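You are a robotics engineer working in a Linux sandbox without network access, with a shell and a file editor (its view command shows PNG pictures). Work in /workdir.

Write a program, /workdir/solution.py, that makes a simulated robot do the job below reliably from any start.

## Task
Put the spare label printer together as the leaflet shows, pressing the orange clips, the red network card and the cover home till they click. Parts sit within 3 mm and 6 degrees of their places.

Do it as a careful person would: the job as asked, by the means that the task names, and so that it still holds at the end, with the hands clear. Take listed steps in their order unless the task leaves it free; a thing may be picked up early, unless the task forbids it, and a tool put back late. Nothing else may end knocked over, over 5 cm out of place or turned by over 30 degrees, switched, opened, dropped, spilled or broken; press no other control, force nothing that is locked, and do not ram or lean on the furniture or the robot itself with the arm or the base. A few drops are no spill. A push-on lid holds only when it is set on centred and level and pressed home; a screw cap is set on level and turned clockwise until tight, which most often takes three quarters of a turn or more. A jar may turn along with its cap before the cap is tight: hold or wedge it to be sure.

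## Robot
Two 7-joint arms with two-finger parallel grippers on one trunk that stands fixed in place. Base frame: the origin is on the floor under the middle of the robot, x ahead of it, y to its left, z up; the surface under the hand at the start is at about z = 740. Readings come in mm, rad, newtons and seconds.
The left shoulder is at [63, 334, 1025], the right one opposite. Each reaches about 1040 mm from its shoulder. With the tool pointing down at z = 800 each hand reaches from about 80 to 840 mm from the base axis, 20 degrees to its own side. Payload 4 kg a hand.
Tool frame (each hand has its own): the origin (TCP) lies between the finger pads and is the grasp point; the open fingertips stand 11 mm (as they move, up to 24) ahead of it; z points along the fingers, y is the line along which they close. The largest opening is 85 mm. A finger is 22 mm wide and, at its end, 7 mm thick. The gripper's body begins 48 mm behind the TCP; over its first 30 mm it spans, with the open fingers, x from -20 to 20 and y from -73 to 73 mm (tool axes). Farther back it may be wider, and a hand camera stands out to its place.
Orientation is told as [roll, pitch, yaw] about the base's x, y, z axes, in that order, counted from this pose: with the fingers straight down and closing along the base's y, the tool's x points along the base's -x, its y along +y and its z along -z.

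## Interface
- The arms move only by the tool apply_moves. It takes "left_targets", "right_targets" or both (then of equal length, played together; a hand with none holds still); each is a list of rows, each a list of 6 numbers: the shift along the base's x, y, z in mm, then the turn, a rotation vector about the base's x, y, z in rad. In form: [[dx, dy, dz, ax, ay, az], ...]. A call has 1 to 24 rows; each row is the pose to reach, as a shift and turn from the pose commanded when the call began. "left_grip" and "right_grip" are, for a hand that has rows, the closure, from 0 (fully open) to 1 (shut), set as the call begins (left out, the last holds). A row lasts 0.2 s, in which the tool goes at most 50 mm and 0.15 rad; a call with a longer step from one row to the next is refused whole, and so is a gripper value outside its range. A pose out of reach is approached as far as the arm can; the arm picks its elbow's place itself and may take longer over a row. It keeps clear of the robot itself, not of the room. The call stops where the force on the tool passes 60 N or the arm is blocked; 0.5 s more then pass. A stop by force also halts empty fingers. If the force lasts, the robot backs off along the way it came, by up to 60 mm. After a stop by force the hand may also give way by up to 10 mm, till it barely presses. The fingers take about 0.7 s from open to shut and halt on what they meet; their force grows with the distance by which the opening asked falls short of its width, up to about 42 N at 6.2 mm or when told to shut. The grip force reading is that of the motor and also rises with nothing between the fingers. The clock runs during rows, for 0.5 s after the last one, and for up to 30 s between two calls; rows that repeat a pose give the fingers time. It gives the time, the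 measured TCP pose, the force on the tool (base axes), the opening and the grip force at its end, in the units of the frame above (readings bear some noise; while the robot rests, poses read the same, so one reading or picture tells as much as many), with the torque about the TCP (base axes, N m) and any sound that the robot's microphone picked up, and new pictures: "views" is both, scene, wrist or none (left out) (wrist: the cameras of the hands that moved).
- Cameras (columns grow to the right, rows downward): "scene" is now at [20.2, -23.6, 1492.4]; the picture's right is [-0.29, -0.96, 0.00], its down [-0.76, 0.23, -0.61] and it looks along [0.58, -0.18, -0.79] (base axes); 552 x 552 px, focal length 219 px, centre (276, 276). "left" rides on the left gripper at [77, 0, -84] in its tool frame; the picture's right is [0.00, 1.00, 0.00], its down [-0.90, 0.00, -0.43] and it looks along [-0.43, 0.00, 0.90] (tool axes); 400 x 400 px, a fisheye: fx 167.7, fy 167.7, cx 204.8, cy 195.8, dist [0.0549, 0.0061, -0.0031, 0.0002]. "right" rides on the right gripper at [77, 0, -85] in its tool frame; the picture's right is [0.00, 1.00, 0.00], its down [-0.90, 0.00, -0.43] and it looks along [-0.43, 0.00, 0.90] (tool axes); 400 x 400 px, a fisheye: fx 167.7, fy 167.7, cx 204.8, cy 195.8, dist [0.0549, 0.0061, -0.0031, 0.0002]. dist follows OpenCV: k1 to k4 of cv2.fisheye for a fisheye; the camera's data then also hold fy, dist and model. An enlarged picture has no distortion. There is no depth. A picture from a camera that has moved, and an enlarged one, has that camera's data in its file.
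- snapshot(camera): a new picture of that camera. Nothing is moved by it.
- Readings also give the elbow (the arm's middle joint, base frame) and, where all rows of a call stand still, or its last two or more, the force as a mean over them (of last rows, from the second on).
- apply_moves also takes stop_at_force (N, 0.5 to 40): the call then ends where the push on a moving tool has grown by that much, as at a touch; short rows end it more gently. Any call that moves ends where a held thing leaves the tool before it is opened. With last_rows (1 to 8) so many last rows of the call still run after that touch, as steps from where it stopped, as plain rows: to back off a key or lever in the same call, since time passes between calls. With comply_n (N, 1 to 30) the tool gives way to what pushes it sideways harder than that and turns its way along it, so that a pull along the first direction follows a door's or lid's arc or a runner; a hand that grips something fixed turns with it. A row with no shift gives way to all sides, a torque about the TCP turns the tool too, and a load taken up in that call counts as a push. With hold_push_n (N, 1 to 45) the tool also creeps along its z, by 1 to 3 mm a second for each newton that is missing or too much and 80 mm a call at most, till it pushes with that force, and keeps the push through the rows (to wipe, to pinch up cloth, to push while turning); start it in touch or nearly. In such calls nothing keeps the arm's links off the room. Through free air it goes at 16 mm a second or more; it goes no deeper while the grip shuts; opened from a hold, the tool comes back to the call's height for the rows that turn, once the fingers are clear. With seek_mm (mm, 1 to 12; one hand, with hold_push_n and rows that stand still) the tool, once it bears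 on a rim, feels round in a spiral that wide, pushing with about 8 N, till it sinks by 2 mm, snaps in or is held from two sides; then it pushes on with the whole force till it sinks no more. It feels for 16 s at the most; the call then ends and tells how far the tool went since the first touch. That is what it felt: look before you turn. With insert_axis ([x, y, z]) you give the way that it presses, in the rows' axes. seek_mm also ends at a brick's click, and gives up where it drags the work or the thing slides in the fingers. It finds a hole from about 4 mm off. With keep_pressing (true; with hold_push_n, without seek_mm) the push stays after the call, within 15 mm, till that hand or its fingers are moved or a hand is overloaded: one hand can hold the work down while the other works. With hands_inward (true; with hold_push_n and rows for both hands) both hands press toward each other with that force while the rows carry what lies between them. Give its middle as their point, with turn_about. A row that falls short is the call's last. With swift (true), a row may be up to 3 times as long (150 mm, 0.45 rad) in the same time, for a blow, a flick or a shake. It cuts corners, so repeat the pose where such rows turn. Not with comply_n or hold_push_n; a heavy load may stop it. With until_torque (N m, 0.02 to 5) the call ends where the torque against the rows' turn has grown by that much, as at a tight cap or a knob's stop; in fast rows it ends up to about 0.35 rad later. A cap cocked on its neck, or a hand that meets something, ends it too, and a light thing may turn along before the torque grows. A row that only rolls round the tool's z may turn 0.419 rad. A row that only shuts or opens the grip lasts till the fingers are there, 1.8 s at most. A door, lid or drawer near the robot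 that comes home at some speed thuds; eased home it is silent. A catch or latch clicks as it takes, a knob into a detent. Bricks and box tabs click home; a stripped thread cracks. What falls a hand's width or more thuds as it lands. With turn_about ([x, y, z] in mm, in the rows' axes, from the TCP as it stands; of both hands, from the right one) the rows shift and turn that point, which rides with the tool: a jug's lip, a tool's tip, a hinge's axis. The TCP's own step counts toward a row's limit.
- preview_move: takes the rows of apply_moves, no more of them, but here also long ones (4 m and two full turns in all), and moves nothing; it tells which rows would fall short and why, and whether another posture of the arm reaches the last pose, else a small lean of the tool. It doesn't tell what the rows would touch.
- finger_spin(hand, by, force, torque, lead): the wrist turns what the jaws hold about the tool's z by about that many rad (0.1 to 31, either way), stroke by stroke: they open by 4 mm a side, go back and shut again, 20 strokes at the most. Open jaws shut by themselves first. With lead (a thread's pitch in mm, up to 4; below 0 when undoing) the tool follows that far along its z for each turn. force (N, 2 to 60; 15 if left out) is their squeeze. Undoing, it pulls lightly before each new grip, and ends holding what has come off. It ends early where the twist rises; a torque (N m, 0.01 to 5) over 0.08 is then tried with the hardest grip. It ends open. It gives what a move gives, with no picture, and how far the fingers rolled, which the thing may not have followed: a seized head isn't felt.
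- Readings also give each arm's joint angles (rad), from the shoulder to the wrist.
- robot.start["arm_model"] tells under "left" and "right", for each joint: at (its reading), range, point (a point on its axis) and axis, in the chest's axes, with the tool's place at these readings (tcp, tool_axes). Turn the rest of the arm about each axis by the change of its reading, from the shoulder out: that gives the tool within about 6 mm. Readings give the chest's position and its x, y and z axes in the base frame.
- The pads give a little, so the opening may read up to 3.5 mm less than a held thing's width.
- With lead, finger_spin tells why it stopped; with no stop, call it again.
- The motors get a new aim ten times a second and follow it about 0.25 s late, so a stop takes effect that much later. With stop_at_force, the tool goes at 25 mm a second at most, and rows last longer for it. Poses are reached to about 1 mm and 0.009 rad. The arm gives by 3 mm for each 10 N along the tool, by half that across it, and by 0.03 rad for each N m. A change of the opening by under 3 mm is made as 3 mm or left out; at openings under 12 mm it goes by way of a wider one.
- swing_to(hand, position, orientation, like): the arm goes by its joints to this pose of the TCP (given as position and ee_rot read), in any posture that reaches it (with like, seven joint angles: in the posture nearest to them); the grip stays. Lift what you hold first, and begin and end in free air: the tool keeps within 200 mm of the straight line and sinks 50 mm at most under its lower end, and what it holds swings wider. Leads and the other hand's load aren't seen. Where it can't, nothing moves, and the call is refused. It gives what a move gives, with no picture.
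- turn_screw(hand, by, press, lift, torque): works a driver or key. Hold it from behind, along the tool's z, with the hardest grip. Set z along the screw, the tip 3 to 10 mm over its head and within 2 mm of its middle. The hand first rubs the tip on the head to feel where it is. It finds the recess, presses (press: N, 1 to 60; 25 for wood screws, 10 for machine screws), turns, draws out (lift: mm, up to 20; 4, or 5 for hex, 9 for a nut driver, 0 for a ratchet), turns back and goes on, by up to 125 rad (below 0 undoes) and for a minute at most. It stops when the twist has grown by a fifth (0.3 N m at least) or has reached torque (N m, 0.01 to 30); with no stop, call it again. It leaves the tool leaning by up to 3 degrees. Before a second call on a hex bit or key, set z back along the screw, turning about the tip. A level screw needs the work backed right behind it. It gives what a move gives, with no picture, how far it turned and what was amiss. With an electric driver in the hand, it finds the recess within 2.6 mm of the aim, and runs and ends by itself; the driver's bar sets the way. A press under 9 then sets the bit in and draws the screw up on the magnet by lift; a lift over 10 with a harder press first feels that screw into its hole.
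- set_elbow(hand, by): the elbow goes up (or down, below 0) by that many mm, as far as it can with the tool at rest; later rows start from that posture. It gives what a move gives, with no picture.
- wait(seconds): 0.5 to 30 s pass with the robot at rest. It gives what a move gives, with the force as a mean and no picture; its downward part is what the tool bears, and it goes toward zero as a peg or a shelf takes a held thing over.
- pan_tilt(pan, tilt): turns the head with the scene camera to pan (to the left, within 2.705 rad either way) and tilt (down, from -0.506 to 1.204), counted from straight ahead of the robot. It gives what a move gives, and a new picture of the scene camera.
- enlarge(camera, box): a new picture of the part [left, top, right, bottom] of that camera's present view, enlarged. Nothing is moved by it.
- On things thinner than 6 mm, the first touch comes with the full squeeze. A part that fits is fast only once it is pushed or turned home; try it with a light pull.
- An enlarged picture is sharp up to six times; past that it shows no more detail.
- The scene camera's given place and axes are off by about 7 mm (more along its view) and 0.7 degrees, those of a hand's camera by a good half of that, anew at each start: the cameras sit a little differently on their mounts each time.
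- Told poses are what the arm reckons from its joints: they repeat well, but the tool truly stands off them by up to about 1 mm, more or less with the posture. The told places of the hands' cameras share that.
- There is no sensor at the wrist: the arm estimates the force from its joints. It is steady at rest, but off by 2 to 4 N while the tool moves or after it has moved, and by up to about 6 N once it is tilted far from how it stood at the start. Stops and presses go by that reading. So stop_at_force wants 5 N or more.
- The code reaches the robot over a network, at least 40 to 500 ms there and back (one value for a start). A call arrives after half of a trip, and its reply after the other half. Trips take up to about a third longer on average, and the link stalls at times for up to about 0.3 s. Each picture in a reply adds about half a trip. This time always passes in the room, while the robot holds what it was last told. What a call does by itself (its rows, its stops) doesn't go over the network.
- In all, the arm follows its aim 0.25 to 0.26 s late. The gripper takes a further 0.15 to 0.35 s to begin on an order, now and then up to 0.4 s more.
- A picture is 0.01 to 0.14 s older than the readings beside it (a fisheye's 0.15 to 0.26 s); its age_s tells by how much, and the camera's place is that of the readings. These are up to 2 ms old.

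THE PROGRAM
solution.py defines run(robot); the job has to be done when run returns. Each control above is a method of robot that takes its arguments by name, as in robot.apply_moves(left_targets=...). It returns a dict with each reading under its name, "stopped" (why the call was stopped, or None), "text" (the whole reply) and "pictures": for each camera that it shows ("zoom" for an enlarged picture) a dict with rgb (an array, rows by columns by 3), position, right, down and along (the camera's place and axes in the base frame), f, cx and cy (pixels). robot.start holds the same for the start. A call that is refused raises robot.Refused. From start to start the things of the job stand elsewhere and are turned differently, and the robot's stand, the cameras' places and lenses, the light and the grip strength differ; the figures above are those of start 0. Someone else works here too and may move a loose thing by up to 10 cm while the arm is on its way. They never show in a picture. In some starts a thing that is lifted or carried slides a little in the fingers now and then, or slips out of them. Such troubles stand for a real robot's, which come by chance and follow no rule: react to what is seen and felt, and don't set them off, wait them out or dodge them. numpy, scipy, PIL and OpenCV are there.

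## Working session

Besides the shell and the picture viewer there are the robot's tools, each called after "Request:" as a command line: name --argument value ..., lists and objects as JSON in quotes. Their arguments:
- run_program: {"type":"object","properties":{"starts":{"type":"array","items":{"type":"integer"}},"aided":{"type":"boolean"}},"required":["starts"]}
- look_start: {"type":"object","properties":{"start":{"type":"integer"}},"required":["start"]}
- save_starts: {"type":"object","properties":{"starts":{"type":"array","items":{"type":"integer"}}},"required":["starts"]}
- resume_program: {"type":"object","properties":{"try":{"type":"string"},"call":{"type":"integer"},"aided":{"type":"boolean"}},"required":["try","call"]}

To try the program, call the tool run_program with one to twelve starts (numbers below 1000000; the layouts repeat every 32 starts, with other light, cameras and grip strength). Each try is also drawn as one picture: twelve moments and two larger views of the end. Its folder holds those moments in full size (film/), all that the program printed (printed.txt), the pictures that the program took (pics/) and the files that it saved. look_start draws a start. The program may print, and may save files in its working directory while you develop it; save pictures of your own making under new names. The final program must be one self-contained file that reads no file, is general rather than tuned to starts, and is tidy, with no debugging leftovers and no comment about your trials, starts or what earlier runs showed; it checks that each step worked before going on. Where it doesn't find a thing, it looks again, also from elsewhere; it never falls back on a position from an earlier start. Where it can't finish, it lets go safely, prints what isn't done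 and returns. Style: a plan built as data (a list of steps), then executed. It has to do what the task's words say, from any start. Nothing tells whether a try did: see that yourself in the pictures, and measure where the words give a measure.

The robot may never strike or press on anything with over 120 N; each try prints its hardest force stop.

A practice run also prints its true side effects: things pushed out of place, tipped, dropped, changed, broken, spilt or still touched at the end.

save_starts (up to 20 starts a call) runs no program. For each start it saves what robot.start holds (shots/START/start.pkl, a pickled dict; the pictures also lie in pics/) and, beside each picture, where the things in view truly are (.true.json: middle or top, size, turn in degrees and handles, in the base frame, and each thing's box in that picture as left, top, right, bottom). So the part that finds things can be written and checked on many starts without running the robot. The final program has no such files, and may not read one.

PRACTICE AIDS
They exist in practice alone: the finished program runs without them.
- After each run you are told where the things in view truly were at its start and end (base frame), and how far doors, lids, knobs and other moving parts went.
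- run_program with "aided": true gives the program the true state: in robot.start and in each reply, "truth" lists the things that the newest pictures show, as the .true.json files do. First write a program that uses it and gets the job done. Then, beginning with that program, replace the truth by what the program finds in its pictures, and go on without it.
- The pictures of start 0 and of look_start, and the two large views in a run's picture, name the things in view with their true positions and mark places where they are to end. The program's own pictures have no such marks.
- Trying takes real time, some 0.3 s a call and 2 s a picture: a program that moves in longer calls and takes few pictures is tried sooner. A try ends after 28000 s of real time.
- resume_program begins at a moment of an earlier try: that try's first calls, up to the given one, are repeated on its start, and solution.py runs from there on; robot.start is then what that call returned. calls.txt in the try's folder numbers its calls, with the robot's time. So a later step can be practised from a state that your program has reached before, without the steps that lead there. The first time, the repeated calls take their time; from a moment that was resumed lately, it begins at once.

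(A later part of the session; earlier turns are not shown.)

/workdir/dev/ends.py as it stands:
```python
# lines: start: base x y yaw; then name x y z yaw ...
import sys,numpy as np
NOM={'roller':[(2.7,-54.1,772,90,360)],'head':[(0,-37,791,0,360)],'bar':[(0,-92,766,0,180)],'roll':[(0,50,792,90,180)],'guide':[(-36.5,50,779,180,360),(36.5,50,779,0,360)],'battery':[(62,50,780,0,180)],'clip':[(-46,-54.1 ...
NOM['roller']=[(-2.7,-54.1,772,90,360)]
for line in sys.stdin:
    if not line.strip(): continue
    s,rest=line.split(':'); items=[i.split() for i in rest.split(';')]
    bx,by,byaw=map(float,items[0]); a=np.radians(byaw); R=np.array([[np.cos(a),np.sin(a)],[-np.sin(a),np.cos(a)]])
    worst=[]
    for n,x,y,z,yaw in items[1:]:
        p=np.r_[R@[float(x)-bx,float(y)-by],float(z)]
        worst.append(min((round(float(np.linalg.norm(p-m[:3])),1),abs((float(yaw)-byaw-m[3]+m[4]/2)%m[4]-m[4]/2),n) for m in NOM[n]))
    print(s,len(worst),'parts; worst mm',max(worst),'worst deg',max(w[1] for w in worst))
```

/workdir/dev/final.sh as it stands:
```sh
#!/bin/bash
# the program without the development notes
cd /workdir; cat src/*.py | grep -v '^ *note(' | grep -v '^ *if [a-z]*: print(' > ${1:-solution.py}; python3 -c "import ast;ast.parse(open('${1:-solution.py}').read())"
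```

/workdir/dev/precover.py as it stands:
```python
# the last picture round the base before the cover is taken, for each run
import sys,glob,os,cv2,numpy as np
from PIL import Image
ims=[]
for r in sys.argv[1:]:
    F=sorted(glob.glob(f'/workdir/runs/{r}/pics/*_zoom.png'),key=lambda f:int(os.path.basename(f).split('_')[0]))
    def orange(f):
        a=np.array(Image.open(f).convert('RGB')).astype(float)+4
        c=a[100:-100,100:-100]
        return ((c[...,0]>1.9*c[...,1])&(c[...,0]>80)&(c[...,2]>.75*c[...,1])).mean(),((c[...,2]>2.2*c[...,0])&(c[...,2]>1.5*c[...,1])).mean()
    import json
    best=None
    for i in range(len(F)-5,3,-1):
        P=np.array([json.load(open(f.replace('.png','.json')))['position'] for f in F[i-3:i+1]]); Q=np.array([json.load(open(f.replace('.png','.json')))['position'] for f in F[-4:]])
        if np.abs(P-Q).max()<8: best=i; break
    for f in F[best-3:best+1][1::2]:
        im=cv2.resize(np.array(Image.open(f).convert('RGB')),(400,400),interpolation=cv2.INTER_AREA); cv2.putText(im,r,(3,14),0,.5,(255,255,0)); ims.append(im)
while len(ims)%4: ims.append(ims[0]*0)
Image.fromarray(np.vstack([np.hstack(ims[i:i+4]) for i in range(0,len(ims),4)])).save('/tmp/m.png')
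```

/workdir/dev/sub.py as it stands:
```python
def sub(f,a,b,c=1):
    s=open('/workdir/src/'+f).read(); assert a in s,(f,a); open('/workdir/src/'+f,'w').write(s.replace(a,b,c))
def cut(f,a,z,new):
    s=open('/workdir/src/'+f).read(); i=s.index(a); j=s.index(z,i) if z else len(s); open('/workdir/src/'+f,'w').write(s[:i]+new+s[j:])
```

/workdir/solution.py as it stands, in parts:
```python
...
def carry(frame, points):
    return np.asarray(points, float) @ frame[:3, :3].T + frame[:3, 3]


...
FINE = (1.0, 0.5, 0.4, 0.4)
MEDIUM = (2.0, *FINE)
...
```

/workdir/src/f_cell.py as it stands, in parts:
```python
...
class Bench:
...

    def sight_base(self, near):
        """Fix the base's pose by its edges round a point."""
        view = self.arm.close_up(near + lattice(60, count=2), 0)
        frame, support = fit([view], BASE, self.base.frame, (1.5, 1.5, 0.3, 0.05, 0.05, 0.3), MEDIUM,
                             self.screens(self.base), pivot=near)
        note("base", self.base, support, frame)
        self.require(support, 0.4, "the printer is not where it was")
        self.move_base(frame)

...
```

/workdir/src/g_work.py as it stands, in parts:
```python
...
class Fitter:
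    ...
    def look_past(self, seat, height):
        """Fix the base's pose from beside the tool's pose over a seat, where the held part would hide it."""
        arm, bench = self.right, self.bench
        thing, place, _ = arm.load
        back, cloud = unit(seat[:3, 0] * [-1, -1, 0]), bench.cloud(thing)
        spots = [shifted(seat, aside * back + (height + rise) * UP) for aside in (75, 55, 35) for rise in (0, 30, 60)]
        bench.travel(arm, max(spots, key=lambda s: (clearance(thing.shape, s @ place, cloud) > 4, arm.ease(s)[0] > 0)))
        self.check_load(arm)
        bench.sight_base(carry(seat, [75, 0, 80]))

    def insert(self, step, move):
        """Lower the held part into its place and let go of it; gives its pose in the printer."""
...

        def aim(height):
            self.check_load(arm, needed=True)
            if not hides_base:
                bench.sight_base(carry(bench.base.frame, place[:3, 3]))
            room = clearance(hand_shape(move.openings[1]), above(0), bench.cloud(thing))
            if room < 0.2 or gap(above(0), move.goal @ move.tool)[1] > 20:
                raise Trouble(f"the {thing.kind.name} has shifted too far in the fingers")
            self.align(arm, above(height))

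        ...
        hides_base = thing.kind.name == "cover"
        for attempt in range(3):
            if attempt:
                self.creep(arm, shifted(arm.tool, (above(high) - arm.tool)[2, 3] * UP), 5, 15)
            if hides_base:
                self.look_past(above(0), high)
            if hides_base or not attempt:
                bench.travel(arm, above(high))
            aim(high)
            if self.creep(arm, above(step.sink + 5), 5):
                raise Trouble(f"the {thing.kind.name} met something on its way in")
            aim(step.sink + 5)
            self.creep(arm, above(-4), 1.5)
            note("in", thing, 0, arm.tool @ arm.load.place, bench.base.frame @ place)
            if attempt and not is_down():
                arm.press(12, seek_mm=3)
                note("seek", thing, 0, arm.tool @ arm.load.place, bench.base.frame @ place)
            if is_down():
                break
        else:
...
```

```bash
cd /workdir; python3 - <<'E'
import sys; sys.path.insert(0,'dev')
from sub import *
sub('f_cell.py','def sight_base(self, near):','def sight_base(self, near, widths):')
sub('f_cell.py','(1.5, 1.5, 0.3, 0.05, 0.05, 0.3), MEDIUM,','(1.5, 1.5, 0.3, 0.05, 0.05, 0.3), widths,')
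sub('g_work.py','bench.sight_base(carry(seat, [75, 0, 80]))','bench.sight_base(carry(seat, [75, 0, 80]), MEDIUM)')
sub('g_work.py','def aim(height):','def aim(height, widths):')
sub('g_work.py','bench.sight_base(carry(bench.base.frame, place[:3, 3]))','bench.sight_base(carry(bench.base.frame, place[:3, 3]), widths)')
sub('g_work.py','aim(high)','aim(high, MEDIUM)')
sub('g_work.py','aim(step.sink + 5)','aim(step.sink + 5, FINE)')
E
dev/final.sh; cp solution.py /tmp/final_042.py; diff /tmp/final_041.py solution.py | grep '^>'; rm -rf runs/0[012]*_start*/pics; du -sh runs
```

```text
>     def sight_base(self, near, widths):
>         frame, support = fit([view], BASE, self.base.frame, (1.5, 1.5, 0.3, 0.05, 0.05, 0.3), widths,
>         bench.sight_base(carry(seat, [75, 0, 80]), MEDIUM)
>         def aim(height, widths):
>                 bench.sight_base(carry(bench.base.frame, place[:3, 3]), widths)
>             aim(high, MEDIUM)
>             aim(step.sink + 5, FINE)
4.4G	runs
```

Request:
run_program --starts '[48,49,50,51,52,53,54,55]'

```text
start 48: the program ran to its end; ended at 1772 s after 823 calls; force stops 0; side effects: none; picture: runs/042_start48/film.png
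truly, at the start (base frame, mm): spare printer base middle [595.0, -287.0, 767.0], turned -91.0 degrees; platen roller middle [516.0, -89.0, 757.0], turned -2.0 degrees; print head middle [383.0, -259.0, 751.0], turned 74.0 degrees; peel bar middle [355.0, -152.0, 754.0], turned 22.0 degrees; narrow label roll middle [691.0, -97.0, 777.0], turned -2.0 degrees; roll guide middle [590.0, 44.0, 767.0], turned -90.0 degrees; roll guide middle [377.0, 152.0, 767.0], turned 166.0 degrees; battery pack middle [378.0, -366.0, 768.0], turned 142.0 degrees; bearing clip middle [754.0, -402.0, 748.0], turned 24.0 degrees; bearing clip middle [616.0, -497.0, 748.0], turned -115.0 degrees; network card middle [675.0, 94.0, 746.0], turned 66.0 degrees; spare printer cover middle [537.0, -730.0, 771.0], turned 32.0 degrees; thumb nut middle [515.0, 178.0, 748.0], turned 90.0 degrees; parts board middle [617.0, -95.0, 746.0], turned -92.0 degrees; thumb nut middle [573.0, 178.0, 748.0], turned 90.0 degrees; thumb nut middle [515.0, 238.0, 748.0], turned 90.0 degrees
truly, at the end (base frame, mm): spare printer base middle [595.0, -287.0, 767.0], turned -91.0 degrees; platen roller middle [541.0, -284.0, 772.0], turned -1.0 degrees; print head middle [557.0, -286.0, 791.0], turned -91.0 degrees; peel bar middle [503.0, -286.0, 766.0], turned -91.0 degrees; narrow label roll middle [645.0, -288.0, 792.0], turned 179.0 degrees; roll guide middle [646.0, -251.0, 779.0], turned 89.0 degrees; roll guide middle [645.0, -324.0, 779.0], turned -91.0 degrees; battery pack middle [644.0, -350.0, 780.0], turned -91.0 degrees; bearing clip middle [542.0, -240.0, 789.0], turned 89.0 degrees; bearing clip middle [540.0, -332.0, 789.0], turned -91.0 degrees; network card middle [646.0, -226.0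, 778.0], turned 89.0 degrees; spare printer cover middle [607.0, -287.0, 816.0], turned -91.0 degrees; thumb nut middle [515.0, 238.0, 748.0], turned 90.0 degrees; guide rail middle [640.0, 355.0, 756.0], turned 0.0 degrees; thumb nut middle [573.0, 238.0, 748.0], turned 90.0 degrees; guide rail middle [640.0, 303.0, 756.0], turned 0.0 degrees
network card: the card slipped out of the fingers
The printer is put together.

start 49: the program ran to its end; ended at 1784 s after 993 calls; force stops 0; side effects: none; picture: runs/042_start49/film.png
truly, at the start (base frame, mm): spare printer base middle [686.0, -307.0, 767.0], turned -87.0 degrees; platen roller middle [579.0, -102.0, 757.0], turned 0.0 degrees; print head middle [839.0, -48.0, 751.0], turned -101.0 degrees; peel bar middle [423.0, -160.0, 754.0], turned -147.0 degrees; narrow label roll middle [755.0, -105.0, 777.0], turned 0.0 degrees; roll guide middle [657.0, 46.0, 767.0], turned 117.0 degrees; roll guide middle [666.0, 123.0, 767.0], turned 134.0 degrees; battery pack middle [539.0, -475.0, 768.0], turned -145.0 degrees; bearing clip middle [517.0, -376.0, 748.0], turned -149.0 degrees; bearing clip middle [517.0, -611.0, 748.0], turned 57.0 degrees; network card middle [430.0, -20.0, 746.0], turned 20.0 degrees; spare printer cover middle [680.0, -523.0, 771.0], turned -92.0 degrees; thumb nut middle [565.0, 178.0, 748.0], turned 90.0 degrees; thumb nut middle [623.0, 178.0, 748.0], turned 90.0 degrees; thumb nut middle [565.0, 238.0, 748.0], turned 90.0 degrees; parts board middle [680.0, -105.0, 746.0], turned -90.0 degrees
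truly, at the end (base frame, mm): spare printer base middle [686.0, -307.0, 767.0], turned -87.0 degrees; platen roller middle [631.0, -307.0, 772.0], turned 3.0 degrees; print head middle [649.0, -309.0, 791.0], turned -87.0 degrees; peel bar middle [595.0, -312.0, 766.0], turned 93.0 degrees; narrow label roll middle [736.0, -303.0, 792.0], turned -177.0 degrees; roll guide middle [734.0, -267.0, 779.0], turned 94.0 degrees; roll guide middle [738.0, -340.0, 779.0], turned -87.0 degrees; battery pack middle [740.0, -365.0, 780.0], turned 93.0 degrees; bearing clip middle [629.0, -264.0, 789.0], turned -87.0 degrees; bearing clip middle [634.0, -355.0, 789.0], turned 93.0 degrees; network card middle [732.0, -242.0, 778.0], turned -87.0 degrees; spare printer cover middle [698.0, -306.0, 816.0], turned 93.0 degrees; thumb nut middle [565.0, 238.0, 748.0], turned 90.0 degrees; thumb nut middle [623.0, 238.0, 748.0], turned 90.0 degrees; thumb nut middle [565.0, 178.0, 748.0], turned 90.0 degrees; guide rail middle [690.0, 355.0, 756.0], turned 0.0 degrees
print head: the head is no longer in the fingers
print head: the head is not where it was
The printer is put together.

start 50: the program ran to its end; ended at 1500 s after 747 calls; force stops 0; side effects: none; picture: runs/042_start50/film.png
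truly, at the start (base frame, mm): spare printer base middle [654.0, -322.0, 767.0], turned 166.0 degrees; platen roller middle [529.0, -102.0, 757.0], turned 0.0 degrees; print head middle [744.0, 40.0, 751.0], turned 6.0 degrees; peel bar middle [776.0, 149.0, 754.0], turned -134.0 degrees; narrow label roll middle [705.0, -105.0, 777.0], turned 0.0 degrees; roll guide middle [434.0, -213.0, 767.0], turned 116.0 degrees; roll guide middle [651.0, 4.0, 767.0], turned -85.0 degrees; battery pack middle [608.0, -703.0, 768.0], turned 105.0 degrees; bearing clip middle [398.0, -320.0, 748.0], turned -162.0 degrees; bearing clip middle [421.0, -415.0, 748.0], turned -68.0 degrees; network card middle [442.0, 20.0, 746.0], turned -27.0 degrees; spare printer cover middle [675.0, -545.0, 771.0], turned -90.0 degrees; thumb nut middle [515.0, 178.0, 748.0], turned 90.0 degrees; thumb nut middle [573.0, 178.0, 748.0], turned 90.0 degrees; thumb nut middle [515.0, 238.0, 748.0], turned 90.0 degrees; parts board middle [630.0, -105.0, 746.0], turned -90.0 degrees
truly, at the end (base frame, mm): spare printer base middle [654.0, -322.0, 767.0], turned 166.0 degrees; platen roller middle [670.0, -269.0, 772.0], turned -104.0 degrees; print head middle [663.0, -286.0, 791.0], turned 166.0 degrees; peel bar middle [676.0, -232.0, 766.0], turned 166.0 degrees; narrow label roll middle [642.0, -370.0, 792.0], turned 76.0 degrees; roll guide middle [678.0, -380.0, 779.0], turned -14.0 degrees; roll guide middle [606.0, -362.0, 779.0], turned 166.0 degrees; battery pack middle [582.0, -355.0, 780.0], turned 165.0 degrees; bearing clip middle [712.0, -280.0, 789.0], turned 166.0 degrees; bearing clip middle [623.0, -258.0, 789.0], turned 166.0 degrees; network card middle [702.0, -385.0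, 778.0], turned -14.0 degrees; spare printer cover middle [651.0, -334.0, 816.0], turned 166.0 degrees; thumb nut middle [515.0, 238.0, 748.0], turned 90.0 degrees; guide rail middle [640.0, 355.0, 756.0], turned 0.0 degrees; thumb nut middle [573.0, 238.0, 748.0], turned 90.0 degrees; guide rail middle [640.0, 303.0, 756.0], turned 0.0 degrees
The printer is put together.

start 51: the program ran to its end; ended at 2612 s after 1229 calls; force stops 0; side effects: none; picture: runs/042_start51/film.png
truly, at the start (base frame, mm): spare printer base middle [622.0, -313.0, 767.0], turned -177.0 degrees; platen roller middle [536.0, -103.0, 757.0], turned 0.0 degrees; print head middle [754.0, 41.0, 751.0], turned 38.0 degrees; peel bar middle [400.0, -198.0, 754.0], turned 42.0 degrees; narrow label roll middle [712.0, -104.0, 777.0], turned 0.0 degrees; roll guide middle [614.0, 38.0, 767.0], turned 31.0 degrees; roll guide middle [698.0, 170.0, 767.0], turned 141.0 degrees; battery pack middle [451.0, -328.0, 768.0], turned -30.0 degrees; bearing clip middle [761.0, -333.0, 748.0], turned -28.0 degrees; bearing clip middle [515.0, -487.0, 748.0], turned 92.0 degrees; network card middle [487.0, 25.0, 746.0], turned 113.0 degrees; spare printer cover middle [611.0, -637.0, 771.0], turned -92.0 degrees; thumb nut middle [515.0, 178.0, 748.0], turned 90.0 degrees; thumb nut middle [573.0, 178.0, 748.0], turned 90.0 degrees; thumb nut middle [515.0, 238.0, 748.0], turned 90.0 degrees; parts board middle [637.0, -105.0, 746.0], turned -90.0 degrees
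truly, at the end (base frame, mm): spare printer base middle [622.0, -313.0, 767.0], turned -177.0 degrees; platen roller middle [623.0, -259.0, 772.0], turned -87.0 degrees; print head middle [621.0, -276.0, 791.0], turned -177.0 degrees; peel bar middle [618.0, -221.0, 766.0], turned 2.0 degrees; narrow label roll middle [624.0, -363.0, 792.0], turned 93.0 degrees; roll guide middle [661.0, -362.0, 779.0], turned 3.0 degrees; roll guide middle [587.0, -364.0, 779.0], turned -178.0 degrees; battery pack middle [562.0, -366.0, 780.0], turned 2.0 degrees; bearing clip middle [574.0, -261.0, 789.0], turned 3.0 degrees; network card middle [686.0, -360.0, 778.0], turned -177.0 degrees; spare printer cover middle [623.0, -326.0, 816.0], turned -177.0 degrees; thumb nut middle [515.0, 238.0, 748.0], turned 90.0 degrees; guide rail middle [640.0, 355.0, 756.0], turned 0.0 degrees; thumb nut middle [573.0, 238.0, 748.0], turned 90.0 degrees; guide rail middle [640.0, 303.0, 756.0], turned 0.0 degrees; thumb nut middle [515.0, 178.0, 748.0], turned 90.0 degrees
left clip: the clip is not where it was
peel bar: the bar slipped out of the fingers
peel bar: the bar is not where it was
The printer is put together.

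start 52: the program ran to its end; ended at 1449 s after 722 calls; force stops 0; side effects: none; picture: runs/042_start52/film.png
truly, at the start (base frame, mm): spare printer base middle [580.0, -298.0, 767.0], turned -96.0 degrees; platen roller middle [529.0, -102.0, 757.0], turned 0.0 degrees; print head middle [762.0, -258.0, 751.0], turned -175.0 degrees; peel bar middle [589.0, 0.0, 754.0], turned -6.0 degrees; narrow label roll middle [705.0, -105.0, 777.0], turned 0.0 degrees; roll guide middle [430.0, -84.0, 767.0], turned -62.0 degrees; roll guide middle [443.0, 46.0, 767.0], turned -132.0 degrees; battery pack middle [407.0, -422.0, 768.0], turned -120.0 degrees; bearing clip middle [474.0, -571.0, 748.0], turned -127.0 degrees; bearing clip middle [601.0, -428.0, 748.0], turned -117.0 degrees; network card middle [667.0, 74.0, 746.0], turned -6.0 degrees; spare printer cover middle [640.0, -572.0, 771.0], turned -101.0 degrees; thumb nut middle [515.0, 178.0, 748.0], turned 90.0 degrees; thumb nut middle [573.0, 178.0, 748.0], turned 90.0 degrees; parts board middle [630.0, -105.0, 746.0], turned -90.0 degrees; thumb nut middle [515.0, 238.0, 748.0], turned 90.0 degrees
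truly, at the end (base frame, mm): spare printer base middle [580.0, -298.0, 767.0], turned -96.0 degrees; platen roller middle [526.0, -291.0, 772.0], turned -6.0 degrees; peel bar middle [489.0, -288.0, 766.0], turned -97.0 degrees; narrow label roll middle [630.0, -304.0, 792.0], turned -6.0 degrees; roll guide middle [634.0, -268.0, 779.0], turned 84.0 degrees; roll guide middle [625.0, -340.0, 779.0], turned -97.0 degrees; battery pack middle [623.0, -365.0, 780.0], turned -96.0 degrees; bearing clip middle [521.0, -338.0, 789.0], turned -97.0 degrees; bearing clip middle [531.0, -247.0, 789.0], turned 83.0 degrees; network card middle [637.0, -242.0, 778.0], turned -96.0 degrees; spare printer cover middle [592.0, -300.0, 816.0], turned 84.0 degrees; thumb nut middle [515.0, 238.0, 748.0], turned 90.0 degrees; guide rail middle [640.0, 355.0, 756.0], turned 0.0 degrees; thumb nut middle [573.0, 238.0, 748.0], turned 90.0 degrees; guide rail middle [640.0, 303.0, 756.0], turned 0.0 degrees; thumb nut middle [515.0, 178.0, 748.0], turned 90.0 degrees
The printer is put together.

start 53: the program ran to its end; ended at 1300 s after 710 calls; force stops 0; side effects: none; picture: runs/042_start53/film.png
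truly, at the start (base frame, mm): spare printer base middle [699.0, -316.0, 767.0], turned -95.0 degrees; platen roller middle [629.0, -102.0, 757.0], turned 0.0 degrees; print head middle [709.0, -159.0, 759.0], turned 79.0 degrees; peel bar middle [664.0, 92.0, 754.0], turned -115.0 degrees; narrow label roll middle [805.0, -105.0, 777.0], turned 0.0 degrees; roll guide middle [562.0, 120.0, 767.0], turned 58.0 degrees; roll guide middle [513.0, -80.0, 767.0], turned -123.0 degrees; battery pack middle [484.0, -291.0, 768.0], turned 160.0 degrees; bearing clip middle [608.0, -530.0, 748.0], turned -62.0 degrees; bearing clip middle [484.0, -532.0, 748.0], turned -114.0 degrees; network card middle [433.0, -18.0, 746.0], turned -19.0 degrees; spare printer cover middle [749.0, -559.0, 771.0], turned 99.0 degrees; thumb nut middle [615.0, 178.0, 748.0], turned 90.0 degrees; thumb nut middle [673.0, 178.0, 748.0], turned 90.0 degrees; thumb nut middle [615.0, 238.0, 748.0], turned 90.0 degrees; thumb nut middle [673.0, 238.0, 748.0], turned 90.0 degrees
truly, at the end (base frame, mm): spare printer base middle [700.0, -316.0, 767.0], turned -95.0 degrees; platen roller middle [646.0, -309.0, 772.0], turned -5.0 degrees; print head middle [663.0, -313.0, 791.0], turned -95.0 degrees; peel bar middle [608.0, -308.0, 766.0], turned 86.0 degrees; narrow label roll middle [749.0, -320.0, 792.0], turned 175.0 degrees; roll guide middle [747.0, -356.0, 779.0], turned -95.0 degrees; roll guide middle [753.0, -283.0, 779.0], turned 85.0 degrees; battery pack middle [744.0, -381.0, 780.0], turned 85.0 degrees; bearing clip middle [649.0, -265.0, 789.0], turned -95.0 degrees; bearing clip middle [642.0, -357.0, 789.0], turned -95.0 degrees; network card middle [755.0, -258.0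, 778.0], turned 85.0 degrees; spare printer cover middle [712.0, -317.0, 816.0], turned 85.0 degrees; glue remover spray trigger middle [29.0, -660.0, 1080.0], turned to -0.0 degrees (shut 0.0, open 20.0); thumb nut middle [615.0, 238.0, 748.0], turned 90.0 degrees; glue remover spray middle [0.0, -650.0, 1012.0], turned 160.0 degrees; thumb nut middle [615.0, 178.0, 748.0], turned 90.0 degrees
truly, parts that move: glue remover spray trigger turns from 0 (shut) to 20 (open) degrees: -0 at the start, -0 to -0 on the way, -0 at the end
The printer is put together.

start 54: the program ran to its end; ended at 1423 s after 762 calls; force stops 0; side effects: none; picture: runs/042_start54/film.png
truly, at the start (base frame, mm): spare printer base middle [645.0, -353.0, 767.0], turned 90.0 degrees; platen roller middle [548.0, -156.0, 757.0], turned 1.0 degrees; print head middle [622.0, -88.0, 759.0], turned -149.0 degrees; peel bar middle [368.0, -137.0, 754.0], turned -154.0 degrees; narrow label roll middle [724.0, -155.0, 777.0], turned 1.0 degrees; roll guide middle [792.0, 53.0, 767.0], turned 37.0 degrees; roll guide middle [568.0, 3.0, 767.0], turned -100.0 degrees; battery pack middle [456.0, -633.0, 768.0], turned -97.0 degrees; bearing clip middle [527.0, -591.0, 748.0], turned 86.0 degrees; bearing clip middle [533.0, -546.0, 748.0], turned -17.0 degrees; network card middle [673.0, 110.0, 746.0], turned -122.0 degrees; spare printer cover middle [685.0, -593.0, 771.0], turned -92.0 degrees; guide rail middle [640.0, 305.0, 756.0], turned 0.0 degrees; guide rail middle [640.0, 253.0, 756.0], turned 0.0 degrees; thumb nut middle [515.0, 188.0, 748.0], turned 90.0 degrees; thumb nut middle [573.0, 188.0, 748.0], turned 90.0 degrees
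truly, at the end (base frame, mm): spare printer base middle [645.0, -353.0, 767.0], turned 90.0 degrees; platen roller middle [699.0, -356.0, 772.0], turned 180.0 degrees; print head middle [682.0, -354.0, 791.0], turned 90.0 degrees; peel bar middle [737.0, -353.0, 766.0], turned -90.0 degrees; narrow label roll middle [595.0, -354.0, 792.0], turned 179.0 degrees; roll guide middle [595.0, -317.0, 779.0], turned 90.0 degrees; roll guide middle [595.0, -390.0, 779.0], turned -90.0 degrees; network card middle [595.0, -415.0, 778.0], turned -90.0 degrees; spare printer cover middle [633.0, -353.0, 816.0], turned -90.0 degrees; guide rail middle [640.0, 305.0, 756.0], turned 0.0 degrees; thumb nut middle [515.0, 188.0, 748.0], turned 90.0 degrees; guide rail middle [640.0, 253.0, 756.0], turned 0.0 degrees; thumb nut middle [573.0, 188.0, 748.0], turned 90.0 degrees; thumb nut middle [515.0, 128.0, 748.0], turned 90.0 degrees; thumb nut middle [573.0, 128.0, 748.0], turned 90.0 degrees; end stop middle [690.0, 195.0, 766.0], turned -90.0 degrees
The printer is put together.

start 55: the program ran to its end; ended at 1744 s after 1000 calls; force stops 0; side effects: none; picture: runs/042_start55/film.png
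truly, at the start (base frame, mm): spare printer base middle [720.0, -322.0, 767.0], turned 3.0 degrees; platen roller middle [579.0, -103.0, 757.0], turned 0.0 degrees; print head middle [431.0, -60.0, 751.0], turned 160.0 degrees; peel bar middle [495.0, -153.0, 754.0], turned 54.0 degrees; narrow label roll middle [755.0, -105.0, 777.0], turned 0.0 degrees; roll guide middle [879.0, 25.0, 767.0], turned 70.0 degrees; roll guide middle [720.0, 144.0, 767.0], turned -66.0 degrees; battery pack middle [591.0, -259.0, 768.0], turned -2.0 degrees; bearing clip middle [552.0, -335.0, 748.0], turned 0.0 degrees; bearing clip middle [593.0, -405.0, 748.0], turned -4.0 degrees; network card middle [846.0, -207.0, 746.0], turned -105.0 degrees; spare printer cover middle [681.0, -541.0, 771.0], turned -89.0 degrees; thumb nut middle [565.0, 178.0, 748.0], turned 90.0 degrees; thumb nut middle [565.0, 238.0, 748.0], turned 90.0 degrees; thumb nut middle [623.0, 178.0, 748.0], turned 90.0 degrees; parts board middle [680.0, -105.0, 746.0], turned -90.0 degrees
truly, at the end (base frame, mm): spare printer base middle [720.0, -322.0, 767.0], turned 3.0 degrees; platen roller middle [721.0, -376.0, 772.0], turned 93.0 degrees; print head middle [722.0, -359.0, 791.0], turned 3.0 degrees; peel bar middle [726.0, -413.0, 766.0], turned 3.0 degrees; narrow label roll middle [718.0, -272.0, 792.0], turned 93.0 degrees; roll guide middle [681.0, -274.0, 779.0], turned -178.0 degrees; roll guide middle [754.0, -270.0, 779.0], turned 3.0 degrees; battery pack middle [780.0, -269.0, 780.0], turned 3.0 degrees; bearing clip middle [769.0, -373.0, 789.0], turned 3.0 degrees; bearing clip middle [677.0, -378.0, 789.0], turned 3.0 degrees; network card middle [656.0, -275.0, 778.0], turned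 -177.0 degrees; spare printer cover middle [720.0, -309.0, 816.0], turned 3.0 degrees; thumb nut middle [565.0, 238.0, 748.0], turned 90.0 degrees; thumb nut middle [623.0, 238.0, 748.0], turned 90.0 degrees; thumb nut middle [565.0, 178.0, 748.0], turned 90.0 degrees; guide rail middle [690.0, 355.0, 756.0], turned 0.0 degrees
left guide: the guide slipped out of the fingers
The printer is put together.
```

```bash
cd /workdir; python3 dev/ends.py <<'E'
48: 595 -287 -91; roller 541 -284 772 -1; head 557 -286 791 -91; bar 503 -286 766 -91; roll 645 -288 792 179; guide 646 -251 779 89; guide 645 -324 779 -91; battery 644 -350 780 -91; clip 542 -240 789 89; clip 540 -332 789 -91; card 646 -226 778 89; cover 607 -287 816 -91
49: 686 -307 -87; roller 631 -307 772 3; head 649 -309 791 -87; bar 595 -312 766 93; roll 736 -303 792 -177; guide 734 -267 779 94; guide 738 -340 779 -87; battery 740 -365 780 93; clip 629 -264 789 -87; clip 634 -355 789 93; card 732 -242 778 -87; cover 698 -306 816 93
50: 654 -322 166; roller 670 -269 772 -104; head 663 -286 791 166; bar 676 -232 766 166; roll 642 -370 792 76; guide 678 -380 779 -14; guide 606 -362 779 166; battery 582 -355 780 165; clip 712 -280 789 166; clip 623 -258 789 166; card 702 -385 778 -14; cover 651 -334 816 166
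51: 622 -313 -177; roller 623 -259 772 -87; head 621 -276 791 -177; bar 618 -221 766 2; roll 624 -363 792 93; guide 661 -362 779 3; guide 587 -364 779 -178; battery 562 -366 780 2; clip 574 -261 789 3; card 686 -360 778 -177; cover 623 -326 816 -177
52: 580 -298 -96; roller 526 -291 772 -6; bar 489 -288 766 -97; roll 630 -304 792 -6; guide 634 -268 779 84; guide 625 -340 779 -97; battery 623 -365 780 -96; clip 521 -338 789 -97; clip 531 -247 789 83; card 637 -242 778 -96; cover 592 -300 816 84
53: 700 -316 -95; roller 646 -309 772 -5; head 663 -313 791 -95; bar 608 -308 766 86; roll 749 -320 792 175; guide 747 -356 779 -95; guide 753 -283 779 85; battery 744 -381 780 85; clip 649 -265 789 -95; clip 642 -357 789 -95; card 755 -258 778 85; cover 712 -317 816 85
54: 645 -353 90; roller 699 -356 772 180; head 682 -354 791 90; bar 737 -353 766 -90; roll 595 -354 792 179; guide 595 -317 779 90; guide 595 -390 779 -90; card 595 -415 778 -90; cover 633 -353 816 -90
55: 720 -322 3; roller 721 -376 772 93; head 722 -359 791 3; bar 726 -413 766 3; roll 718 -272 792 93; guide 681 -274 779 -178; guide 754 -270 779 3; battery 780 -269 780 3; clip 769 -373 789 3; clip 677 -378 789 3; card 656 -275 778 -177; cover 720 -309 816 3
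E
python3 dev/precover.py 042_start51 042_start52 042_start54 042_start49
```

```text
48 11 parts; worst mm (1.1, 0.0, 'head') worst deg 0.0
49 11 parts; worst mm (1.5, 0.0, 'battery') worst deg 1.0
50 11 parts; worst mm (1.2, 0.0, 'roller') worst deg 1.0
51 10 parts; worst mm (1.4, 1.0, 'guide') worst deg 1.0
52 10 parts; worst mm (1.4, 0.0, 'roller') worst deg 1.0
53 11 parts; worst mm (1.2, 0.0, 'clip') worst deg 1.0
54 8 parts; worst mm (1.0, 1.0, 'roll') worst deg 1.0
55 11 parts; worst mm (1.5, 0.0, 'bar') worst deg 1.0
```

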